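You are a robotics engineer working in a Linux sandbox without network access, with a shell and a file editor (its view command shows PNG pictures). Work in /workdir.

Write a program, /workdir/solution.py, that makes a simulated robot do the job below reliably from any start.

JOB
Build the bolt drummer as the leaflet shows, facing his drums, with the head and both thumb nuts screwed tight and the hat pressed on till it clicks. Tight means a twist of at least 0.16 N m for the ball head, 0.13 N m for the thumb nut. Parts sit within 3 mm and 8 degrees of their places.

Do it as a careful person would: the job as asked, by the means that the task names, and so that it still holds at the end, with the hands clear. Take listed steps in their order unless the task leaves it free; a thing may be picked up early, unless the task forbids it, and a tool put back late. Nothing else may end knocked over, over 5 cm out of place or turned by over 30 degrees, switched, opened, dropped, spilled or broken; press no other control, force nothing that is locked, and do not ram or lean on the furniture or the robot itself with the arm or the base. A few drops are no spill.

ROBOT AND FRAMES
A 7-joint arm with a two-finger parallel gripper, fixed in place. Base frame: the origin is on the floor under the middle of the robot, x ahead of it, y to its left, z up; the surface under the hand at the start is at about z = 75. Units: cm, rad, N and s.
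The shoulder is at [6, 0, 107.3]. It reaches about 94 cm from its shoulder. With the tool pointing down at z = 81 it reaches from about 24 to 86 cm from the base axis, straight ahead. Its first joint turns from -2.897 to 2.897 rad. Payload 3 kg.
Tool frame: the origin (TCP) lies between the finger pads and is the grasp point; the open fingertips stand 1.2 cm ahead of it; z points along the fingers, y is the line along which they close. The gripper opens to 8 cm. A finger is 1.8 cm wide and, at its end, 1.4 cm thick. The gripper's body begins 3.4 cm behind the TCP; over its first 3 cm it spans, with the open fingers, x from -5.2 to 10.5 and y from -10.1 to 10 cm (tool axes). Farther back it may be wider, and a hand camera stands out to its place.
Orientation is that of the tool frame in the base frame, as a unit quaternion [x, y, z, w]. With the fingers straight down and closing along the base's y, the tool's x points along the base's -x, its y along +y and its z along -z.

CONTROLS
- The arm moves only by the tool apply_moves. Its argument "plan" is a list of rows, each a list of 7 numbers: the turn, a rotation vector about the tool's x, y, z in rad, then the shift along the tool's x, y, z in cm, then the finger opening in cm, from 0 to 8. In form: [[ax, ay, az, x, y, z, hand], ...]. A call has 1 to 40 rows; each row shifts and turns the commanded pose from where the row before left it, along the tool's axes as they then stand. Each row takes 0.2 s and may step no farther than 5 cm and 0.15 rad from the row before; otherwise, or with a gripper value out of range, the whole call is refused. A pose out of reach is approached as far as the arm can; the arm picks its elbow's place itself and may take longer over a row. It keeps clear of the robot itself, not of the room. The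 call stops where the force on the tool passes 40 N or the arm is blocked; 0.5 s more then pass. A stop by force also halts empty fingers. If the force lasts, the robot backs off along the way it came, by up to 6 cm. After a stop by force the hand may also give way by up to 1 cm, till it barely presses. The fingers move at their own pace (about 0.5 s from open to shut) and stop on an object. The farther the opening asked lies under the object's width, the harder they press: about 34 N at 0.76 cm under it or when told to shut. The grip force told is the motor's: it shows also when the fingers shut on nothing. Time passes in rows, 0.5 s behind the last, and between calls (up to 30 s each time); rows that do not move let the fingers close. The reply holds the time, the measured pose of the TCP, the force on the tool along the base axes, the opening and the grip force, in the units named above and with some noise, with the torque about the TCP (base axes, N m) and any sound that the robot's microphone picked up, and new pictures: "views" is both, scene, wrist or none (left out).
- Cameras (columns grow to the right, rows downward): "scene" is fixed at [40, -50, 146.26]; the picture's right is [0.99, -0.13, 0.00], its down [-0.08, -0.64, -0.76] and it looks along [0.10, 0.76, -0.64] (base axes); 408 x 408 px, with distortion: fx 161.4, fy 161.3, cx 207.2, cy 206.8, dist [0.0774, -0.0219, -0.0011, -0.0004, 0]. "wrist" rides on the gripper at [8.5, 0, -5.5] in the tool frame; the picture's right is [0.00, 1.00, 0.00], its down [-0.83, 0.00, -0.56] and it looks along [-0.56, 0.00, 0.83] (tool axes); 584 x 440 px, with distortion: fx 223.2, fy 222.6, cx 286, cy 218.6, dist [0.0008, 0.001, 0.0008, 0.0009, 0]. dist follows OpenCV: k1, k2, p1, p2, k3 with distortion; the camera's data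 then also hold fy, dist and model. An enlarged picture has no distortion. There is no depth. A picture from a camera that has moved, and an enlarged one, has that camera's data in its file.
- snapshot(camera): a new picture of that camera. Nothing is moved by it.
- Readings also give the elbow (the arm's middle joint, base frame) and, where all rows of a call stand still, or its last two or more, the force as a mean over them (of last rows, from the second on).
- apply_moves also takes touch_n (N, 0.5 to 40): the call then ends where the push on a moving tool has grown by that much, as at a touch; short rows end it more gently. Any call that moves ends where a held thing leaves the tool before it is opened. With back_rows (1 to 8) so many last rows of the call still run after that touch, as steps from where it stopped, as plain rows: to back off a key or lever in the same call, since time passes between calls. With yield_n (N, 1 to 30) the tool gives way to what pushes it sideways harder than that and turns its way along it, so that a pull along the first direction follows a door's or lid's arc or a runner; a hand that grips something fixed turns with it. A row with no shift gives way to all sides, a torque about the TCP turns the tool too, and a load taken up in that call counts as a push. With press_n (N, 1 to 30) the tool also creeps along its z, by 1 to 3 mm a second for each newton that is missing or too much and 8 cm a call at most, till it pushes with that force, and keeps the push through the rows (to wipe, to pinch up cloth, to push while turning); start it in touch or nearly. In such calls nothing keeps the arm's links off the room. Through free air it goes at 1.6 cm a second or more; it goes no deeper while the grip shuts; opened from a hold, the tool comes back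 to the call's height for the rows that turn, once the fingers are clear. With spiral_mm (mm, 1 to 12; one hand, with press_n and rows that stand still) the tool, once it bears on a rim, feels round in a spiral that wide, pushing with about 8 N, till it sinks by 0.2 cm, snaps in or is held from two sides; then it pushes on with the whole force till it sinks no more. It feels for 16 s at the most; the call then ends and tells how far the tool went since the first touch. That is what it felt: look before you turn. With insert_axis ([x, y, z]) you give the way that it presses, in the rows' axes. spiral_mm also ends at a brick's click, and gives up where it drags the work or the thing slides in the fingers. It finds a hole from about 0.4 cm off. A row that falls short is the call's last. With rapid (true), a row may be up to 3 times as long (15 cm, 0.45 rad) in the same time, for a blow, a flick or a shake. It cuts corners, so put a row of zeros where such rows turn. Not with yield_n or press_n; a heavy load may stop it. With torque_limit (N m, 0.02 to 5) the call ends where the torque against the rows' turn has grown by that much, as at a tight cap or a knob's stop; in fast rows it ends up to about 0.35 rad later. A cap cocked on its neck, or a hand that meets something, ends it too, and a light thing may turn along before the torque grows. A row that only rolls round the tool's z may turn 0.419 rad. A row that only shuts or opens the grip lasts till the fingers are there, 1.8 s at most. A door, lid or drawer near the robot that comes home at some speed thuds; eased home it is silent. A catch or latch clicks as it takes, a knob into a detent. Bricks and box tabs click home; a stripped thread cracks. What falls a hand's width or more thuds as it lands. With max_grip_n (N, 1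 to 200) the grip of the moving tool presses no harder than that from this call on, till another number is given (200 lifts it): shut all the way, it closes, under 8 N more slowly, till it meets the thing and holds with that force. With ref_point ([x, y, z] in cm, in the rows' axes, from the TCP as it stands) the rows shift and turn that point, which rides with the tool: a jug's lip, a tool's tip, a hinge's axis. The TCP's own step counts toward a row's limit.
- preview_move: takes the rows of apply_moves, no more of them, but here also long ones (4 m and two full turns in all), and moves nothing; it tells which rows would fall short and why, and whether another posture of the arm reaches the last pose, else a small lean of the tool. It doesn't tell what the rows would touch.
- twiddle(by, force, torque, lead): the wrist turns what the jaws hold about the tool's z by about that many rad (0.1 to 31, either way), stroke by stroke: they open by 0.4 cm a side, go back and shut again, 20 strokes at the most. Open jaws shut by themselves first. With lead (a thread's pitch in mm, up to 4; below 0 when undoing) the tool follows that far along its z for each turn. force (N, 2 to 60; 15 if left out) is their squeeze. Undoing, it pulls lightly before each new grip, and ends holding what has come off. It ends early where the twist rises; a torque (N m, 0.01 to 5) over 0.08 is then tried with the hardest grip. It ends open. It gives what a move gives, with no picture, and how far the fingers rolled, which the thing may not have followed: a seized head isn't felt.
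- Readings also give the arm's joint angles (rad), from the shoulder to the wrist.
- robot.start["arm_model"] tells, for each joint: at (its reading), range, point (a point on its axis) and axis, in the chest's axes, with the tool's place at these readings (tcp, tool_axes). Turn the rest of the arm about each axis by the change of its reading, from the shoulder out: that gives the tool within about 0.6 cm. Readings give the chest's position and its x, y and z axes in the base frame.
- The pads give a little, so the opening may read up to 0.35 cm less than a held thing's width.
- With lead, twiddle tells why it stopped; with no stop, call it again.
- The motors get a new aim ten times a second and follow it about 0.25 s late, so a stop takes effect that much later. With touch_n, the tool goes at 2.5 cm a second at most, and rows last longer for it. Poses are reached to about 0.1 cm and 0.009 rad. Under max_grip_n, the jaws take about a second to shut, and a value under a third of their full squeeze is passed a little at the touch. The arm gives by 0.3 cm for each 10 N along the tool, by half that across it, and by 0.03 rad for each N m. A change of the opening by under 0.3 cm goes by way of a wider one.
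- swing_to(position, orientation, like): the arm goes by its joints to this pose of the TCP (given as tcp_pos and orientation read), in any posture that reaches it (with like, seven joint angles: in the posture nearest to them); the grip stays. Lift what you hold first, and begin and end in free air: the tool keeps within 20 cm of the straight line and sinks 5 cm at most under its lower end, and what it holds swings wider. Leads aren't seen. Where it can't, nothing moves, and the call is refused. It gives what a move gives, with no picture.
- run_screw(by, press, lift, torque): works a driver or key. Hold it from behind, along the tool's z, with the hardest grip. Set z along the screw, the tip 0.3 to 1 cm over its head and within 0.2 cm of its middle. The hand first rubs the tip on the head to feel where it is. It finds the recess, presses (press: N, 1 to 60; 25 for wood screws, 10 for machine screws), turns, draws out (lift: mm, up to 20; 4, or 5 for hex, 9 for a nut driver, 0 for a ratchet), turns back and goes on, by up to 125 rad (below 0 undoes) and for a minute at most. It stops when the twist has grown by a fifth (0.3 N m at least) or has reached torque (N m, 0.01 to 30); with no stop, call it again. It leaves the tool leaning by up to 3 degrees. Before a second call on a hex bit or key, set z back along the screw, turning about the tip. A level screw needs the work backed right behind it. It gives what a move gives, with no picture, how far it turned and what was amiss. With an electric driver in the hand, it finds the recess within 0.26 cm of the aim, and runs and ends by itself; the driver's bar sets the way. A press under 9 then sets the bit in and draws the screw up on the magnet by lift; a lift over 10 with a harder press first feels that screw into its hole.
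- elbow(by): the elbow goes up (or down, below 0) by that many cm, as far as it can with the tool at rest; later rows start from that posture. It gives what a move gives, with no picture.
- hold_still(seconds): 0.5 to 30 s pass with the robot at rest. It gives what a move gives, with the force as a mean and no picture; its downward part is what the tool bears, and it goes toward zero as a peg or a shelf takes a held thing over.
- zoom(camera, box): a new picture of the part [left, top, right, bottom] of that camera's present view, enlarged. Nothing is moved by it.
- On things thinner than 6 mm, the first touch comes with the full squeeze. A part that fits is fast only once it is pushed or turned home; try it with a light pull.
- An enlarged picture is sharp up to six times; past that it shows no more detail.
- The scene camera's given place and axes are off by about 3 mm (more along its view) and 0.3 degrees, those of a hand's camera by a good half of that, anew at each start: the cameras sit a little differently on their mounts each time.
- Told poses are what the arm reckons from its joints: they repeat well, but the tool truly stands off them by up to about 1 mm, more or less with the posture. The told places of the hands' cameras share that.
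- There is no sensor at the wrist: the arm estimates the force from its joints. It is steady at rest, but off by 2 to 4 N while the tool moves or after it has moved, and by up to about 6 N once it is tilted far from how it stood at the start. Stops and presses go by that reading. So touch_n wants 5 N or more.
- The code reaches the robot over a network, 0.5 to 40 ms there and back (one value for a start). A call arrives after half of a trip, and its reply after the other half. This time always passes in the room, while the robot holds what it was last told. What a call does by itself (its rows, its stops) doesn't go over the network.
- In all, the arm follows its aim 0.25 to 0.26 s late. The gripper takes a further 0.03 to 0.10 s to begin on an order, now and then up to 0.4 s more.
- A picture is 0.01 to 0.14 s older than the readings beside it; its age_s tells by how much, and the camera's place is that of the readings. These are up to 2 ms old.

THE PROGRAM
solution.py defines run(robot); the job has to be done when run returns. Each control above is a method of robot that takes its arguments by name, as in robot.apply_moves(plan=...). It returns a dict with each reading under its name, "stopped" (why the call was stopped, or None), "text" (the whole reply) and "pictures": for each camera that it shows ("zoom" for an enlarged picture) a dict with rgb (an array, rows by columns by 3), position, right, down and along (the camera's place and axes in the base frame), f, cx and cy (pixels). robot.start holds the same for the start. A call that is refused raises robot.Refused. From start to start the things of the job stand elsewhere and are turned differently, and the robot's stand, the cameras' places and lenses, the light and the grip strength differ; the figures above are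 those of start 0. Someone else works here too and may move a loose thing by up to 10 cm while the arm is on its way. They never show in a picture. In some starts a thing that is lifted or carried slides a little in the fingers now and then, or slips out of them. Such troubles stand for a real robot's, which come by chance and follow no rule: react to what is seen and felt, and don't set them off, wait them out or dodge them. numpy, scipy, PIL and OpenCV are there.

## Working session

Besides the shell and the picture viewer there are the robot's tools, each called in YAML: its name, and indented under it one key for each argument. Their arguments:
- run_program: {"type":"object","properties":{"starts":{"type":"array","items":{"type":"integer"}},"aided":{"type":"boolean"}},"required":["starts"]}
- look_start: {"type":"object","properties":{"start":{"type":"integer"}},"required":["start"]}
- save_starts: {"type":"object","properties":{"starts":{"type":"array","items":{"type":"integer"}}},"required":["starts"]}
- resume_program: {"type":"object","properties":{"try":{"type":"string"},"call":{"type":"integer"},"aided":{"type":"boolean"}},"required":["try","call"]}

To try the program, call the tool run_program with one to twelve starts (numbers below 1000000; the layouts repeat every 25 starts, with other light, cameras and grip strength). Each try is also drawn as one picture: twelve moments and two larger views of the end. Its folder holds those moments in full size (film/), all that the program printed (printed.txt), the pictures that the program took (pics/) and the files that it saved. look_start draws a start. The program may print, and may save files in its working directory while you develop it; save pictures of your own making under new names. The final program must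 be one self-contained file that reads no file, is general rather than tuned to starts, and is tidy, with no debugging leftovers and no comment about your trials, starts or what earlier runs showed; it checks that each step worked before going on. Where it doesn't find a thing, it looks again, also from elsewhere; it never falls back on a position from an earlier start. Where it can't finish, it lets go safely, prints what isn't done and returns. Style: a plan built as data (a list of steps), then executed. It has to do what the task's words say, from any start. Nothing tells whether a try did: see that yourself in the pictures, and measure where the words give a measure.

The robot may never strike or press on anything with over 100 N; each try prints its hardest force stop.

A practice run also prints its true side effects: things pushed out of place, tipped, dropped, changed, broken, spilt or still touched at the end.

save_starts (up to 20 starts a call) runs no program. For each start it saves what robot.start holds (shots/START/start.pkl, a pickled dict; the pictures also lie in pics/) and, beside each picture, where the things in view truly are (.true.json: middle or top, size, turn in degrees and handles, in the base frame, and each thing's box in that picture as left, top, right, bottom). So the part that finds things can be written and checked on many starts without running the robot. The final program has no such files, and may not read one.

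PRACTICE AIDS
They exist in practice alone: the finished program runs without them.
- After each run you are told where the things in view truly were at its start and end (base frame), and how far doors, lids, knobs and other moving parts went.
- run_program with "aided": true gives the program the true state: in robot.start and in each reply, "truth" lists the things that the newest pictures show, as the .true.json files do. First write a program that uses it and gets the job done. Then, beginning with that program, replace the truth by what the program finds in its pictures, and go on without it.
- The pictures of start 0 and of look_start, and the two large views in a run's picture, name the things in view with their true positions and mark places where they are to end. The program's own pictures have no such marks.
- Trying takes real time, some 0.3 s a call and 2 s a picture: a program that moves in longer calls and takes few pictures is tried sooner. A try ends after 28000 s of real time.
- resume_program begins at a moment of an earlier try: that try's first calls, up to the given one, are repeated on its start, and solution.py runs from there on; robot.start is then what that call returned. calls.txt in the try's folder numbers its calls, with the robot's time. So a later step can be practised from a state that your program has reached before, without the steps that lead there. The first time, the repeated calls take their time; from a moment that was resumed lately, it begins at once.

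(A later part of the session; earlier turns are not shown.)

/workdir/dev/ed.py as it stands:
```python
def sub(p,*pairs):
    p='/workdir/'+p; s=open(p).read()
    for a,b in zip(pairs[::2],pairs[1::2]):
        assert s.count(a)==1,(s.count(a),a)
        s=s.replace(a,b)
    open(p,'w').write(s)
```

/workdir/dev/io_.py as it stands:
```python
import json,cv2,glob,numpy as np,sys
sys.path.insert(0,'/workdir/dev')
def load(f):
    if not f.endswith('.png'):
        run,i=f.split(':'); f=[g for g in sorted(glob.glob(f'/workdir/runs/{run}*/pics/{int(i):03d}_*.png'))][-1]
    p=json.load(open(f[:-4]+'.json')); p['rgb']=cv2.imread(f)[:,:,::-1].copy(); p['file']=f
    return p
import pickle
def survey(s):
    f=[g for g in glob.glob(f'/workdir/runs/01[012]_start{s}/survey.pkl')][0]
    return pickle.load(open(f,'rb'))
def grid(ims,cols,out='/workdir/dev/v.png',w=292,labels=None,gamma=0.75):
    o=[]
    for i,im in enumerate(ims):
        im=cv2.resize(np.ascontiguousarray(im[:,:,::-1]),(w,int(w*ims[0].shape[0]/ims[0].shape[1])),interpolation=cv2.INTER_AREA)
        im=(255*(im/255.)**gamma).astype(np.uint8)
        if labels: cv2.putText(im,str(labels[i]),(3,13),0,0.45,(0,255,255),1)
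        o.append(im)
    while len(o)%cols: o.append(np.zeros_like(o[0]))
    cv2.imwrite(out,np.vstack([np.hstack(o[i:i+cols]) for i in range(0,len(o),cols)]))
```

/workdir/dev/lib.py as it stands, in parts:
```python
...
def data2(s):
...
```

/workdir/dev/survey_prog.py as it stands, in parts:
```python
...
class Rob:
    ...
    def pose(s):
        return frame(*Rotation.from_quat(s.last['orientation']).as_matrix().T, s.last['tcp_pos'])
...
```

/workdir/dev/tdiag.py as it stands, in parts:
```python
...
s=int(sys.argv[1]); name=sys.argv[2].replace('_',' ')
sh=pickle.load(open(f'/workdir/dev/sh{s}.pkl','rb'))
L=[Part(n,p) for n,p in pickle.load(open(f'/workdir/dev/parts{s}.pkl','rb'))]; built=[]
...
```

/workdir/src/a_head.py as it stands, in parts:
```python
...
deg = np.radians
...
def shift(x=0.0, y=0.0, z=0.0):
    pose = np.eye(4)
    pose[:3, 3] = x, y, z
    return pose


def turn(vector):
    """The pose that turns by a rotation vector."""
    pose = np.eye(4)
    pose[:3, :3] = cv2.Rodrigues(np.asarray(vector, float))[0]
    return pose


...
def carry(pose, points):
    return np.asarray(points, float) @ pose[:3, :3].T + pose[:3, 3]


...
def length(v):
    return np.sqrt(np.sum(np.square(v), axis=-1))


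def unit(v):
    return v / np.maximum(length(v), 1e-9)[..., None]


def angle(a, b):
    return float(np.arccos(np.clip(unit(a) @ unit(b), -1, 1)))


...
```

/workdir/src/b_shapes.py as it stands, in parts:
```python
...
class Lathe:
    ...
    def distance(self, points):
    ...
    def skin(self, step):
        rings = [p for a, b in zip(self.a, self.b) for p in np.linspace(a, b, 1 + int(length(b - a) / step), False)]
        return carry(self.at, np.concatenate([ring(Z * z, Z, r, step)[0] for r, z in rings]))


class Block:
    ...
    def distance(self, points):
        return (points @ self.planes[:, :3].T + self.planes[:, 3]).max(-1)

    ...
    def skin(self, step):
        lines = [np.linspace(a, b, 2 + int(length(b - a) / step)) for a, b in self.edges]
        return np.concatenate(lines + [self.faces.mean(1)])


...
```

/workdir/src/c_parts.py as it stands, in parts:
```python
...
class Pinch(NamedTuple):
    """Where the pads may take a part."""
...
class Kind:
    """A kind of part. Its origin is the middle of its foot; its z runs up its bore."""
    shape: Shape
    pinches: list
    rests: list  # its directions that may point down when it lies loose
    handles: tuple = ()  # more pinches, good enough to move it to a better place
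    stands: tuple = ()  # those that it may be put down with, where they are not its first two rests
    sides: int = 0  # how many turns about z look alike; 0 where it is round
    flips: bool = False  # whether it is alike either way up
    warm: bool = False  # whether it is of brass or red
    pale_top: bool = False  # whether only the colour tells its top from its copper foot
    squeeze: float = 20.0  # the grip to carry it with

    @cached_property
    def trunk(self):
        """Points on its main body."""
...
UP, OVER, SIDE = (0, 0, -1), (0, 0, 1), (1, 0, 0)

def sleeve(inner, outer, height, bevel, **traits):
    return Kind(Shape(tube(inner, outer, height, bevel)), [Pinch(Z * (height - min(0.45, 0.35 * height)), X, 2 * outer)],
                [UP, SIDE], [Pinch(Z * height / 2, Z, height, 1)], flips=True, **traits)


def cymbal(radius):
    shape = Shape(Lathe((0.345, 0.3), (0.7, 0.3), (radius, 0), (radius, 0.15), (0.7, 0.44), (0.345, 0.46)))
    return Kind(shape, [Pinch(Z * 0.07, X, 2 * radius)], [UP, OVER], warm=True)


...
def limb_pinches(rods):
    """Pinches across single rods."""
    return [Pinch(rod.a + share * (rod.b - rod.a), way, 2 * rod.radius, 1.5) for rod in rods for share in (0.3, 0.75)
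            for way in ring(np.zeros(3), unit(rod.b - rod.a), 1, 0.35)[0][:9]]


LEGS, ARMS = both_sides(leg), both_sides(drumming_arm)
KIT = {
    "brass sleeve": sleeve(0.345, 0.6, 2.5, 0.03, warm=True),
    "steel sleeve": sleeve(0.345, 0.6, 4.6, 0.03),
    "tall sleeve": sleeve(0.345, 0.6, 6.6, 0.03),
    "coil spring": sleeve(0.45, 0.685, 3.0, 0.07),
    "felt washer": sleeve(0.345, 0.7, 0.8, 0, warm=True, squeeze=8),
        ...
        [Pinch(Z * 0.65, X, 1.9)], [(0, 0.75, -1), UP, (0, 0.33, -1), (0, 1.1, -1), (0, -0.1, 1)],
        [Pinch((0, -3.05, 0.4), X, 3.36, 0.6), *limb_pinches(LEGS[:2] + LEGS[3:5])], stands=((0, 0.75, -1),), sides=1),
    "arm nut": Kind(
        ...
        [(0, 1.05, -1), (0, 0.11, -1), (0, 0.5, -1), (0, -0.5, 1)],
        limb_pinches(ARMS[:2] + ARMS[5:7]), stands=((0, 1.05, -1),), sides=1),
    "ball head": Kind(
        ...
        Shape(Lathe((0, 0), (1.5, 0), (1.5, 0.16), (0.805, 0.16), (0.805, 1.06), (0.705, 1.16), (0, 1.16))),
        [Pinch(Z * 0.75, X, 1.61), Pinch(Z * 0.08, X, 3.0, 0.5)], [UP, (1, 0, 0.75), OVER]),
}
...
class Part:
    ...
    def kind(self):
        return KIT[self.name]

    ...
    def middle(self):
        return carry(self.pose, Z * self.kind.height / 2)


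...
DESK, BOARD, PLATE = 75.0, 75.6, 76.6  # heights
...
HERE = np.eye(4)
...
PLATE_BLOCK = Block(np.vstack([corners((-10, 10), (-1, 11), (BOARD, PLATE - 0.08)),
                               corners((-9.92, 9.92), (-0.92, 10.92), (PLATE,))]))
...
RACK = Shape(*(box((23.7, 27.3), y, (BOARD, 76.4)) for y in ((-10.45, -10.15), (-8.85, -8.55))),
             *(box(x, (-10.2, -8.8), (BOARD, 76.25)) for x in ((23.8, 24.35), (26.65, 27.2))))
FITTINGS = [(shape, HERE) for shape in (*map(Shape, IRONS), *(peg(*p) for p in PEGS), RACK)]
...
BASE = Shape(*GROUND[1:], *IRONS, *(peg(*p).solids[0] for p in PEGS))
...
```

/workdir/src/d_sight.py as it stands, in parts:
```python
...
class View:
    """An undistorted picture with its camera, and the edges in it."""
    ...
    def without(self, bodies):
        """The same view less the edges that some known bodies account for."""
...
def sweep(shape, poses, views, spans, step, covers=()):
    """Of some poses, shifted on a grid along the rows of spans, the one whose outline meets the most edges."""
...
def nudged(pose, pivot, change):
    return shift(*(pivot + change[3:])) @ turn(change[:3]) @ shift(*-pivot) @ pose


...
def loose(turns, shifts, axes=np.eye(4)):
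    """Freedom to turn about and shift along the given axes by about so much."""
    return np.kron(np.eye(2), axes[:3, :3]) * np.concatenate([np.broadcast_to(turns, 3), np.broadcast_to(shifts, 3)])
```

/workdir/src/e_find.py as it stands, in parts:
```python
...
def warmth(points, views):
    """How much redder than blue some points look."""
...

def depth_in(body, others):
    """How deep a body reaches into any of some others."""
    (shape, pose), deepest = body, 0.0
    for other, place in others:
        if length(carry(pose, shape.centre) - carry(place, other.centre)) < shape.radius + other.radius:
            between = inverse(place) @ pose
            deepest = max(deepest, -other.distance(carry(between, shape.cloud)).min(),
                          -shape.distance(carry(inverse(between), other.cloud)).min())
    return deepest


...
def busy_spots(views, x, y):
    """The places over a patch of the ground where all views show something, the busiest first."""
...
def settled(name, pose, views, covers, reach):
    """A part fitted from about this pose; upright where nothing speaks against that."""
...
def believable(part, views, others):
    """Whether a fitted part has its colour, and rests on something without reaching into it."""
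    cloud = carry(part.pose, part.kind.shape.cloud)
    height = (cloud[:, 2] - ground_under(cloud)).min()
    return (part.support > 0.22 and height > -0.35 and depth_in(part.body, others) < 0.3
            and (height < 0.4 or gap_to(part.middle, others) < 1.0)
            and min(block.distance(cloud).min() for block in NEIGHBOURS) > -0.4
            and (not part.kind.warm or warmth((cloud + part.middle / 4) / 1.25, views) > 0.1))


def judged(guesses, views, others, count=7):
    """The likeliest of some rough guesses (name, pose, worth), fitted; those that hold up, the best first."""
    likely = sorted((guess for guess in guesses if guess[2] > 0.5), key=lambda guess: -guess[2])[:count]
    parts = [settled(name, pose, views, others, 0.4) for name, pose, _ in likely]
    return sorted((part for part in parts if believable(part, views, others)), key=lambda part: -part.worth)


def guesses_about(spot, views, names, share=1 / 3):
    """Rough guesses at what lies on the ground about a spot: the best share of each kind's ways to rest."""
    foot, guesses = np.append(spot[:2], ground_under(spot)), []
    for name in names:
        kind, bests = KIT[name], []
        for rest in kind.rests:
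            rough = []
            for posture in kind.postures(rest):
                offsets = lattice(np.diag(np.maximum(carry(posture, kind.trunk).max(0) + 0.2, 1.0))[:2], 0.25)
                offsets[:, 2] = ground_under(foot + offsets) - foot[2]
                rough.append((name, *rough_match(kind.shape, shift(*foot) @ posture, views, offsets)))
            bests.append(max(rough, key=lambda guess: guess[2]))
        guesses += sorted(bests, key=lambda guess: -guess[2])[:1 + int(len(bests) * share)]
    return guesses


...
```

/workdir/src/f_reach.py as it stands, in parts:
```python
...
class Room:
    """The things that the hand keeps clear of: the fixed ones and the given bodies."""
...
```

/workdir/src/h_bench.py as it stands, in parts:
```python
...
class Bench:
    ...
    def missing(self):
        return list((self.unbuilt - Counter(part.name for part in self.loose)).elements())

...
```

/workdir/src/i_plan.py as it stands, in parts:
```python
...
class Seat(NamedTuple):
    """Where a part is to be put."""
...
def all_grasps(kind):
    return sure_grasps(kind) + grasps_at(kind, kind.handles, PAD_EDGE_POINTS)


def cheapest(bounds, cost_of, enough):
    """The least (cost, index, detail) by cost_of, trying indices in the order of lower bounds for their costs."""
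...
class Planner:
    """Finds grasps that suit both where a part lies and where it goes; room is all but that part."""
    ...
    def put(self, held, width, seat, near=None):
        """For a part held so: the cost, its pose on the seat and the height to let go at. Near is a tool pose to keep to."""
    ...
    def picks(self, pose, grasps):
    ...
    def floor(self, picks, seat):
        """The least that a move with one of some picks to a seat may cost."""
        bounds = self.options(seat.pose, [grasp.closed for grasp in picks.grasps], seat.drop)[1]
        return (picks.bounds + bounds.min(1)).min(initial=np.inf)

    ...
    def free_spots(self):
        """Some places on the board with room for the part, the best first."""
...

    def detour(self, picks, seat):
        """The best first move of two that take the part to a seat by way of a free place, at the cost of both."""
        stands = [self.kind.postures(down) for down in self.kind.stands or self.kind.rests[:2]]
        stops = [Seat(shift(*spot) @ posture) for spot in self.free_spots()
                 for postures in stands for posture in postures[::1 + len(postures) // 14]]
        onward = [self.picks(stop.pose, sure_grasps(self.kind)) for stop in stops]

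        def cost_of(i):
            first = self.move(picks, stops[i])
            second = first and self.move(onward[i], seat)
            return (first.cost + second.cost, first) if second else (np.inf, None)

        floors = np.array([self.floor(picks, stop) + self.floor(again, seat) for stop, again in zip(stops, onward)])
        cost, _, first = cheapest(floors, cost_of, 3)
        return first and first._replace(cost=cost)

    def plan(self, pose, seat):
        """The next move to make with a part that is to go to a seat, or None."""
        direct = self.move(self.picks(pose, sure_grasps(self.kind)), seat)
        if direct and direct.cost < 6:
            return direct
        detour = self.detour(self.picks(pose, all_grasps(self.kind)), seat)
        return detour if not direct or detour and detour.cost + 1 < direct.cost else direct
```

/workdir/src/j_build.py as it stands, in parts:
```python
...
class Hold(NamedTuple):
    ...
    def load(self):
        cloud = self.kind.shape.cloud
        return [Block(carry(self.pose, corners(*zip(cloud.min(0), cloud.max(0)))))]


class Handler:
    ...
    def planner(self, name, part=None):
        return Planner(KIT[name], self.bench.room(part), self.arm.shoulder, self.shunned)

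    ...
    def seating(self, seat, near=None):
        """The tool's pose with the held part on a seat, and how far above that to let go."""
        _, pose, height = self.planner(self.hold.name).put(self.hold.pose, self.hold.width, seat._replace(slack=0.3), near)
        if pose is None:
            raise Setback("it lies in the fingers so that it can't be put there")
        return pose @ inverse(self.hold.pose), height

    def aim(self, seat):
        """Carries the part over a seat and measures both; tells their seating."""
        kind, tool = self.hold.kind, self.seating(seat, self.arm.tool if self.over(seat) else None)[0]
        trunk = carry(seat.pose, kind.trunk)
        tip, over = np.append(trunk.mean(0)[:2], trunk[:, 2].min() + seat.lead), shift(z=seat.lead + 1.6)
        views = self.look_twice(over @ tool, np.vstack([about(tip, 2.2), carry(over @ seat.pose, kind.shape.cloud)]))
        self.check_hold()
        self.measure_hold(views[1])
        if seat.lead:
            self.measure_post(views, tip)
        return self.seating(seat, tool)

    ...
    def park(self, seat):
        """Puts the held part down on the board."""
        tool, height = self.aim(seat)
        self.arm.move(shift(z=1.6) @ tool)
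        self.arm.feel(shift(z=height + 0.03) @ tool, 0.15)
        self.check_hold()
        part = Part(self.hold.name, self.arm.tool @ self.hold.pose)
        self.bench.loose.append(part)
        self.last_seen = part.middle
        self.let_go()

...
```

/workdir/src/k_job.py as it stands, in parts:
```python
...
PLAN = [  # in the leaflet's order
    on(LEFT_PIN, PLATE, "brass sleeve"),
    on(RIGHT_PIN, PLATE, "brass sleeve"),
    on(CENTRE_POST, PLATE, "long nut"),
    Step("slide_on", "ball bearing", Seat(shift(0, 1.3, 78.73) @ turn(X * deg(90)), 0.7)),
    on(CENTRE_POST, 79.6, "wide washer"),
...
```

```bash
cd /workdir; export OMP_NUM_THREADS=1 OPENBLAS_NUM_THREADS=1; cat > /tmp/e2.py <<'E'
exec(open('/workdir/dev/ed.py').read())
sub('src/e_find.py','''    parts = [settled(name, pose, views, others, 0.4) for name, pose, _ in likely]
    return sorted(''','''    parts = [settled(name, pose, views, others, 0.4) for name, pose, _ in likely]
    lying = sorted((part for part in parts if abs(part.pose[2, 2]) < 0.9 and part.proof > 1), key=lambda part: -part.worth)
    if not any(part.certain for part in parts):
        parts += [turned_to_fit(part, views, others) for part in lying[:3]]
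    return sorted(''')
sub('src/e_find.py','''def judged(''','''def turned_to_fit(part, views, others):
    """A doubtful part fitted anew, from the best of some turns and shifts on the ground."""
    poses = [nudged(part.pose, part.middle, np.append(Z * yaw, np.zeros(3))) for yaw in np.arange(-0.3, 0.31, 0.1)]
    return settled(part.name, sweep(part.kind.shape, poses, views, (0.7 * X, 0.7 * Y), 0.1), views, others, 0.25)


def judged(''')
E
python3 /tmp/e2.py; cat > dev/t3.py <<'E'
exec(open('/workdir/dev/lib.py').read())
import time
V_=[View(p,pose) for p,pose in pickle.load(open('dev/b8.pkl','rb'))]
c=np.array([-18.18,-16.45,75.55])
for pair in ((2,3),(5,6),(7,8),(3,4)):
    views=[V_[i].without([(BASE,HERE),(RACK,HERE)]) for i in pair]
    sp=busy_spots(views,(-26.5,-6),(-21.7,-7.3)); s=[s for s in sp if length(s-c)<2][0]; t=time.time()
    print([(p.name,p.middle.round(1),round(p.support,2),round(p.proof,1)) for p in judged(guesses_about(s,views,list(KIT)),views,FITTINGS)][:3],round(time.time()-t,1))
E
python3 dev/t3.py
```

```text
[('long nut', array([-18.5, -16.3,  75.8]), 0.38, 8.4), ('coil spring', array([-18. , -16.3,  75.6]), 0.37, 5.1), ('coil spring', array([-18. , -16.4,  75.6]), 0.36, 4.4)] 1.7
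[('brass sleeve', array([-18.1, -16.5,  75.6]), 0.59, 12.5), ('tall sleeve', array([-18.4, -18.6,  75.8]), 0.31, 4.4), ('coil spring', array([-18.1, -16.8,  75.7]), 0.25, 2.7)] 1.6
[('coil spring', array([-18.6, -16.3,  75.9]), 0.33, 3.5), ('coil spring', array([-17.9, -16.4,  75.9]), 0.32, 3.2), ('tall sleeve', array([-18.2, -18.2,  75.6]), 0.25, 2.5)] 1.0
[('hat', array([-18.3, -16.8,  75.8]), 0.24, 2.1), ('hat', array([-18.3, -16.8,  75.9]), 0.24, 1.6)] 0.9
```

```bash
cd /workdir; export OMP_NUM_THREADS=1 OPENBLAS_NUM_THREADS=1; cat > dev/t9.py <<'E'
exec(open('/workdir/dev/lib.py').read())
W={}
for s in range(25):
    d=data2(s)
    for n,p in pickle.load(open(f'/workdir/dev/parts{s}.pkl','rb')):
        part=Part(n,p); m=part.middle
        for a,b,vs in d['tiles']:
            if a[0]<m[0]<=a[1] and b[0]<m[1]<=b[1]:
                cl=carry(p,part.kind.shape.cloud); W.setdefault(n,[]).append(warmth((cl+m/4)/1.25,vs))
    a,b,vs=d['tiles'][0]; W.setdefault('desk',[]).append(warmth(np.array([[x,-19.,75] for x in np.arange(a[0],a[1],.5)]),vs))
for n,w in W.items(): print(f'{n:15s}',np.percentile(w,[0,10,50,90,100]).round(2))
E
time python3 dev/t9.py
```

```text
ball bearing    [-0.06 -0.03  0.03  0.07  0.12]
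arm nut         [-0.17 -0.14 -0.05  0.08  0.14]
tall sleeve     [-0.17 -0.15 -0.11 -0.07 -0.05]
hat             [-0.07 -0.05 -0.02  0.04  0.07]
large cymbal    [0.47 0.48 0.5  0.54 0.55]
small cymbal    [0.46 0.48 0.52 0.57 0.6 ]
leg nut         [-0.12 -0.09  0.01  0.09  0.12]
brass sleeve    [0.16 0.21 0.28 0.52 0.55]
long nut        [-0.24 -0.19  0.07  0.13  0.17]
wide washer     [-0.05 -0.03  0.01  0.07  0.1 ]
copper drum     [-0.03 -0.02  0.02  0.06  0.12]
felt washer     [0.36 0.4  0.42 0.46 0.47]
steel sleeve    [-0.29 -0.27 -0.24 -0.19 -0.17]
coil spring     [-0.16 -0.12 -0.06 -0.03  0.01]
thumb nut       [-0.05 -0.03  0.01  0.04  0.07]
six-sided drum  [-0.05 -0.03  0.    0.04  0.05]
ball head       [-0.04 -0.02  0.03  0.05  0.1 ]
desk            [0.07 0.09 0.12 0.16 0.18]
real	0m1.231s
user	0m0.596s
sys	0m0.556s
```

```bash
cd /workdir; export OMP_NUM_THREADS=1 OPENBLAS_NUM_THREADS=1; cat > /tmp/e3.py <<'E'
exec(open('/workdir/dev/ed.py').read())
sub('src/e_find.py','''def depth_in(''','''def has_its_colour(kind, pose, views, least=0.1):
    """Whether a brass or red part looks at least that warm at this pose, and a steel part doesn't look like brass."""
    seen = warmth(carry(pose, 0.8 * kind.shape.cloud + 0.1 * kind.height * Z), views)
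    return seen > least if kind.warm else seen < 0.3 or kind.pale_top


def depth_in(''')
sub('src/e_find.py','''(not part.kind.warm or warmth((cloud + part.middle / 4) / 1.25, views) > 0.1))''','''has_its_colour(part.kind, part.pose, views))''')
sub('src/e_find.py','''    likely = sorted((guess for guess in guesses if guess[2] > 0.5), key=lambda guess: -guess[2])[:count]
    parts = [settled(name, pose, views, others, 0.4) for name, pose, _ in likely]
''','''    likely = [(name, pose) for name, pose, worth in sorted(guesses, key=lambda guess: -guess[2])
              if worth > 0.5 and has_its_colour(KIT[name], pose, views, least=-0.1)]
    parts = [settled(name, pose, views, others, 0.4) for name, pose in likely[:count]]
''')
sub('src/e_find.py','''lying[:3]]''','''lying[:2]]''')
E
python3 /tmp/e3.py; python3 dev/t3.py; mkdir -p dev/old/parts; cp dev/parts*.pkl dev/old/parts/; sed -i 's/^    pickle.dump(\[(p.name,p.pose) for p in parts\].*$//' dev/tfind.py
(python3 dev/tfind.py 0 1 2 3 4 5 6 7 8 9 10 11 12 > /tmp/f1.txt 2>&1 &) ; (python3 dev/tfind.py 13 14 15 16 17 18 19 20 21 22 23 24 > /tmp/f2.txt 2>&1 &)
```

```text
[('brass sleeve', array([-18.2, -16.6,  75.7]), 0.48, 8.1), ('tall sleeve', array([-18.1, -18.2,  75.7]), 0.26, 2.5), ('brass sleeve', array([-18.7, -16.5,  75.7]), 0.28, 2.1)] 1.7
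[('brass sleeve', array([-18.1, -16.5,  75.6]), 0.59, 12.5), ('tall sleeve', array([-18.4, -18.6,  75.8]), 0.31, 4.4), ('copper drum', array([-19. , -16.9,  76.2]), 0.27, 2.4)] 1.8
[('brass sleeve', array([-18.2, -16.6,  75.7]), 0.46, 7.7), ('brass sleeve', array([-18.4, -16.5,  75.6]), 0.31, 2.6), ('tall sleeve', array([-18.2, -18.2,  75.6]), 0.25, 2.5)] 1.0
[] 0.9
```

```bash
cd /workdir; export OMP_NUM_THREADS=1 OPENBLAS_NUM_THREADS=1; cat > dev/stable.py <<'E'
exec(open('/workdir/dev/lib.py').read())
for name in sys.argv[1:]:
    kind=KIT[name.replace('_',' ')]; sh=kind.shape; lo,hi=sh.skin.min(0),sh.skin.max(0)
    g=np.stack(np.meshgrid(*[np.arange(a,b,.07) for a,b in zip(lo,hi)]),-1).reshape(-1,3); com=g[sh.distance(g)<0].mean(0); com[0]=0
    H=ConvexHull(sh.skin); print(name,'com',com.round(2)); seen=[]
    for eq,sx in zip(H.equations,H.simplices):
        n=eq[:3]; h=-(eq[3]+n@com); p=com+h*n; a,b,c=sh.skin[sx]
        w=np.linalg.lstsq(np.stack([b-a,c-a],1),p-a,rcond=None)[0]
        if w.min()>-1e-3 and w.sum()<1.001 and not any(angle(n,s)<.05 for s in seen): seen.append(n); print('  stable',n.round(2),'com height',round(h,2),'angle',round(np.degrees(np.arctan2(n[1],n[2]))))
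    A=np.arange(-180,180,10); print('  ',[(int(a),round(float(((sh.skin-com)@[0,np.sin(deg(a)),np.cos(deg(a))]).max()),2)) for a in A])
E
python3 dev/stable.py arm_nut leg_nut; cat /tmp/f1.txt /tmp/f2.txt
```

```text
arm_nut com [ 0.   -0.67  0.06]
  stable [ 0.45  0.89 -0.  ] com height 1.58 angle 90
  stable [-0.72  0.41  0.56] com height 1.56 angle 36
  stable [0.72 0.41 0.56] com height 1.56 angle 36
  stable [-0.45  0.89  0.  ] com height 1.58 angle 90
  stable [0. 1. 0.] com height 1.52 angle 90
  stable [-0. -0.  1.] com height 1.04 angle 0
  stable [-0.    0.71 -0.71] com height 1.12 angle 135
  stable [-0.    0.11 -0.99] com height 1.27 angle 174
  stable [ 0.   -0.51  0.86] com height 0.98 angle -31
   [(-180, 1.75), (-170, 2.51), (-160, 3.18), (-150, 3.76), (-140, 4.24), (-130, 4.59), (-120, 4.81), (-110, 4.87), (-100, 4.8), (-90, 4.57), (-80, 4.22), (-70, 3.75), (-60, 3.16), (-50, 2.48), (-40, 1.72), (-30, 0.99), (-20, 1.04), (-10, 1.05), (0, 1.04), (10, 1.28), (20, 1.49), (30, 1.66), (40, 1.77), (50, 1.83), (60, 1.83), (70, 1.78), (80, 1.67), (90, 1.52), (100, 1.51), (110, 1.45), (120, 1.35), (130, 1.2), (140, 1.16), (150, 1.22), (160, 1.27), (170, 1.28)]
leg_nut com [ 0.   -1.24  0.04]
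  stable [-0.    0.58 -0.81] com height 1.39 angle 144
  stable [-0.98  0.18  0.1 ] com height 1.36 angle 61
  stable [0.98 0.18 0.1 ] com height 1.36 angle 61
  stable [ 0.   -0.08  1.  ] com height 1.14 angle -5
  stable [ 0.   -0.96  0.27] com height 2.13 angle -74
   [(-180, 3.0), (-170, 3.47), (-160, 3.83), (-150, 4.08), (-140, 4.2), (-130, 4.19), (-120, 4.06), (-110, 3.8), (-100, 3.43), (-90, 2.96), (-80, 2.45), (-70, 2.14), (-60, 2.14), (-50, 2.08), (-40, 1.95), (-30, 1.76), (-20, 1.55), (-10, 1.29), (0, 1.16), (10, 1.55), (20, 1.89), (30, 2.17), (40, 2.39), (50, 2.54), (60, 2.61), (70, 2.6), (80, 2.51), (90, 2.34), (100, 2.31), (110, 2.21), (120, 2.05), (130, 1.82), (140, 1.54), (150, 1.7), (160, 2.2), (170, 2.64)]
```

```bash
cd /workdir; export OMP_NUM_THREADS=1 OPENBLAS_NUM_THREADS=1; cat > dev/basin.py <<'E'
exec(open('/workdir/dev/lib.py').read())
for name,com,good,bads in (('arm nut',(0,-.67,.06),[(0,1,-1),(0,.11,-1)],[(0,-.51,.86),(.72,.41,.56),(0,1,0),(.45,.89,0)]),('leg nut',(0,-1.24,.04),[(0,.58,-.81)],[(0,-.08,1),(.98,.18,.1),(0,-.96,.27)])):
    P=KIT[name].shape.skin; P=P[ConvexHull(P).vertices]-com
    N=6000; i=np.arange(N)+.5; z=1-2*i/N; a=i*np.pi*(1+5**.5); D=np.stack([np.sqrt(1-z*z)*np.cos(a),np.sqrt(1-z*z)*np.sin(a),z],1)
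    E=D.copy()
    for _ in range(600):
        p=P[(E@P.T).argmax(1)]; g=p-E*(p*E).sum(1)[:,None]; E=unit(E-.01*unit(g))
    ok=np.max([E@unit(np.array(g,float)) for g in good],0)>np.cos(.25)
    safe=ok&(np.where(~ok[None],D@D.T,-1).max(1)<np.cos(deg(9)))
    print(name,'good share',ok.mean().round(2),[ (b,round(float((E@unit(np.array(b))>np.cos(.2)).mean()),2)) for b in bads])
    for b in bads:
        c=np.where(safe,D@unit(np.array(b)),-1); out=[]
        for _ in range(3):
            j=c.argmax(); out.append((D[j].round(2).tolist(),round(np.degrees(np.arccos(c[j]))))); c[D@D[j]>np.cos(.7)]=-1
        print('  ',b,out)
E
python3 dev/basin.py;  cat /tmp/f1.txt /tmp/f2.txt
```

```text
arm nut good share 0.36 [((0, -0.51, 0.86), 0.45), ((0.72, 0.41, 0.56), 0.0), ((0, 1, 0), 0.03), ((0.45, 0.89, 0), 0.04)]
   (0, -0.51, 0.86) [([0.03, -0.88, -0.47], 88), ([-0.8, -0.36, -0.49], 104), ([0.8, -0.31, -0.51], 106)]
   (0.72, 0.41, 0.56) [([0.66, 0.67, -0.34], 56), ([0.86, -0.02, -0.5], 71), ([0.02, 0.98, -0.19], 72)]
   (0, 1, 0) [([0.02, 0.98, -0.19], 11), ([-0.61, 0.72, -0.34], 44), ([0.64, 0.68, -0.37], 47)]
   (0.45, 0.89, 0) [([0.4, 0.89, -0.21], 12), ([0.78, 0.39, -0.49], 46), ([-0.29, 0.93, -0.23], 46)]
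leg nut good share 0.24 [((0, -0.08, 1), 0.24), ((0.98, 0.18, 0.1), 0.2), ((0, -0.96, 0.27), 0.11)]
   (0, -0.08, 1) [([0.11, 0.98, -0.18], 105), ([-0.51, 0.73, -0.45], 121), ([0.56, 0.6, -0.57], 128)]
   (0.98, 0.18, 0.1) [([0.61, 0.49, -0.62], 51), ([0.28, 0.94, -0.2], 65), ([0.51, -0.2, -0.84], 68)]
   (0, -0.96, 0.27) [([-0.06, -0.58, -0.81], 70), ([0.51, -0.2, -0.84], 92), ([-0.55, -0.08, -0.83], 98)]
```

```bash
cd /workdir; export OMP_NUM_THREADS=1 OPENBLAS_NUM_THREADS=1; cat /tmp/f1.txt /tmp/f2.txt; pgrep -f tfind | wc -l; cat > /tmp/e4.py <<'E'
exec(open('/workdir/dev/ed.py').read())
sub('src/c_parts.py','''    sides: int = 0 ''','''    falls: tuple = ()  # more rests, that it only takes after a fall
    tips: tuple = ()  # directions to hold it down with so that it topples to a handier rest, the best first
    sides: int = 0 ''')
sub('src/c_parts.py','''[UP, OVER], warm=True)''','''[UP, OVER], tips=((1, 0, -0.25),), warm=True)''')
sub('src/c_parts.py','''        [Pinch((0, -3.05, 0.4), X, 3.36, 0.6), *limb_pinches(LEGS[:2] + LEGS[3:5])], stands=((0, 0.75, -1),), sides=1),''',
'''        [Pinch((0, -3.05, 0.4), X, 3.36, 0.6), Pinch((0, -3.6, -2.78), X, 3.96, 1), *limb_pinches(LEGS[:2] + LEGS[3:5])],
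        stands=((0, 0.75, -1),), falls=(*mirrored(1, 0.18, 0.1), (0, -1, 0.28)), sides=1,
        tips=((0, 1, -0.3), *mirrored(0.55, 0.5, -0.66), (0, -0.6, -1), *mirrored(1, 0.1, 0.4))),''')
sub('src/c_parts.py','''stands=((0, 1.05, -1),), sides=1),''','''stands=((0, 1.05, -1),), sides=1,
        falls=(OVER, (0, 1, 0), *mirrored(0.72, 0.41, 0.56), *mirrored(0.5, 1, 0)),
        tips=((0, 1, -0.35), *mirrored(1, 1, -0.6), (0, -1, -0.58))),''')
sub('src/c_parts.py','''[UP, (1, 0, 0.75), OVER]),''','''[UP, (1, 0, 0.75), OVER],
        tips=((1, 0, -0.55), (1, 0, 0.75))),''')
sub('src/c_parts.py','''def sleeve(''','''def mirrored(x, y, z):
    return (x, y, z), (-x, y, z)


def sleeve(''')
sub('src/e_find.py','''        for rest in kind.rests:''','''        for rest in kind.rests if len(names) > 4 else [*kind.rests, *kind.falls]:''')
sub('src/i_plan.py','''    def detour(self, picks, seat):
        """The best first move of two that take the part to a seat by way of a free place, at the cost of both."""
        stands = [self.kind.postures(down) for down in self.kind.stands or self.kind.rests[:2]]
        stops = [Seat(shift(*spot) @ posture) for spot in self.free_spots()
                 for postures in stands for posture in postures[::1 + len(postures) // 14]]
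''','''    def stops(self, downs, slack=0.0):
        """Seats on free places for the part with one of some directions down."""
        return [Seat(shift(*spot) @ posture, slack=slack) for spot in self.free_spots()
                for postures in map(self.kind.postures, downs) for posture in postures[::1 + len(postures) // 14]]

    def detour(self, picks, seat):
        """The best first move of two that take the part to a seat by way of a free place, at the cost of both."""
        stops = self.stops(self.kind.stands or self.kind.rests[:2])
''')
sub('src/i_plan.py','''    def plan(self, pose, seat):''','''    def toppling(self, picks, down):
        """The best move that lets the part go on a free place, just over the board, with that direction down."""
        stops = self.stops([down], slack=2.5)

        def cost_of(i):
            move = self.move(picks, stops[i])
            return move.cost if move else np.inf, move

        return cheapest([self.floor(picks, stop) for stop in stops], cost_of, 3)[2]

    def plan(self, pose, seat):''')
sub('src/i_plan.py','''        detour = self.detour(self.picks(pose, all_grasps(self.kind)), seat)
        return detour if not direct or detour and detour.cost + 1 < direct.cost else direct
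''','''        picks = self.picks(pose, all_grasps(self.kind))
        detour = self.detour(picks, seat)
        if direct or detour:
            return detour if not direct or detour and detour.cost + 1 < direct.cost else direct
        return next(filter(None, (self.toppling(picks, down) for down in self.kind.tips)), None)
''')
sub('src/j_build.py','''        _, pose, height = self.planner(self.hold.name).put(self.hold.pose, self.hold.width, seat._replace(slack=0.3), near)
''','''        seat = seat._replace(slack=seat.slack + 0.3)
        _, pose, height = self.planner(self.hold.name).put(self.hold.pose, self.hold.width, seat, near)
''')
sub('src/j_build.py','''        """Puts the held part down on the board."""
        tool, height = self.aim(seat)
        self.arm.move(shift(z=1.6) @ tool)
''','''        """Puts the held part down on the board; one that is to topple there counts as missing."""
        tool, height = self.aim(seat)
        self.arm.move(shift(z=seat.slack + 1.6) @ tool)
''')
sub('src/j_build.py','''        self.bench.loose.append(part)
        self.last_seen = part.middle
''','''        self.bench.loose += [] if seat.slack else [part]
        self.last_seen = part.middle
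''')
sub('src/j_build.py','''shift(z=seat.lead + 1.6)
        views =''','''shift(z=seat.lead + seat.slack + 1.6)
        views =''')
E
python3 /tmp/e4.py; cat > dev/tfall.py <<'E'
exec(open('/workdir/dev/lib.py').read())
import time
rng=np.random.default_rng(int(sys.argv[1]))
def lean(T): return round(np.degrees(angle(T[:3,2],-Z)))
for name in sys.argv[2:]:
    name=name.replace('_',' '); kind=KIT[name]; i=[st.name for st in PLAN].index(name); built=[Part(st.name,st.seat.pose) for st in PLAN[:i]]
    for rest in [*kind.rests,*kind.falls]:
        if rest[0]<0: continue
        out=[]
        for _ in range(4):
            s=rng.integers(25); sh=pickle.load(open(f'/workdir/dev/sh{s}.pkl','rb')); room=Room([p.body for p in built])
            while True:
                xy=np.array([rng.uniform(-25,25),rng.uniform(-12,12),BOARD]); P=shift(*xy)@turn(Z*rng.uniform(0,6.3))@kind.postures(rest)[0]
                cl=carry(P,kind.shape.cloud)
                if depth_in((kind.shape,P),FITTINGS)<=0 and PLATE_BLOCK.distance(cl).min()>0 and np.abs(cl[:,1]).max()<14.5: break
            t=time.time(); m=Planner(kind,room,sh).plan(P,PLAN[i].seat)
            out.append('NONE' if not m else ('direct' if m.seat is PLAN[i].seat else ('tip' if m.seat.slack else 'det')+str((-m.seat.pose[2,:3]).round(1).tolist()).replace(' ','').replace('.0',''))+f' c{m.cost:.0f} w{m.grasp.width:.1f}')
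            out[-1]+=f' t{time.time()-t:.0f}'
        print(f'{name:14s}',rest,' | '.join(out),flush=True)
E

```

```text
2
```

```bash
cd /workdir; pgrep -f tfind; cat /tmp/f1.txt /tmp/f2.txt | tail -80; wc -l src/*.py
```

```text
7687
7689
    88 src/a_head.py
   213 src/b_shapes.py
   265 src/c_parts.py
   235 src/d_sight.py
   204 src/e_find.py
   113 src/f_reach.py
   169 src/g_arm.py
   146 src/h_bench.py
   224 src/i_plan.py
   423 src/j_build.py
    53 src/k_job.py
  2133 total
```

```bash
cd /workdir; cat dev/tfall.py
```

```text
20:10 probes (0.09 rad) for thumb nut twist; dev/x_free.py logs free/seated twists; end pinch skews; head handles
exec(open('/workdir/dev/lib.py').read())
import time
rng=np.random.default_rng(int(sys.argv[1]))
def lean(T): return round(np.degrees(angle(T[:3,2],-Z)))
for name in sys.argv[2:]:
    name=name.replace('_',' '); kind=KIT[name]; i=[st.name for st in PLAN].index(name); built=[Part(st.name,st.seat.pose) for st in PLAN[:i]]
    for rest in [*kind.rests,*kind.falls]:
        if rest[0]<0: continue
        out=[]
        for _ in range(4):
            s=rng.integers(25); sh=pickle.load(open(f'/workdir/dev/sh{s}.pkl','rb')); room=Room([p.body for p in built])
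            while True:
                xy=np.array([rng.uniform(-25,25),rng.uniform(-12,12),BOARD]); P=shift(*xy)@turn(Z*rng.uniform(0,6.3))@kind.postures(rest)[0]
                cl=carry(P,kind.shape.cloud)
                if depth_in((kind.shape,P),FITTINGS)<=0 and PLATE_BLOCK.distance(cl).min()>0 and np.abs(cl[:,1]).max()<14.5: break
            t=time.time(); m=Planner(kind,room,sh).plan(P,PLAN[i].seat)
            out.append('NONE' if not m else ('direct' if m.seat is PLAN[i].seat else ('tip' if m.seat.slack else 'det')+str((-m.seat.pose[2,:3]).round(1).tolist()).replace(' ','').replace('.0',''))+f' c{m.cost:.0f} w{m.grasp.width:.1f}')
            out[-1]+=f' t{time.time()-t:.0f}'
        print(f'{name:14s}',rest,' | '.join(out),flush=True)
```

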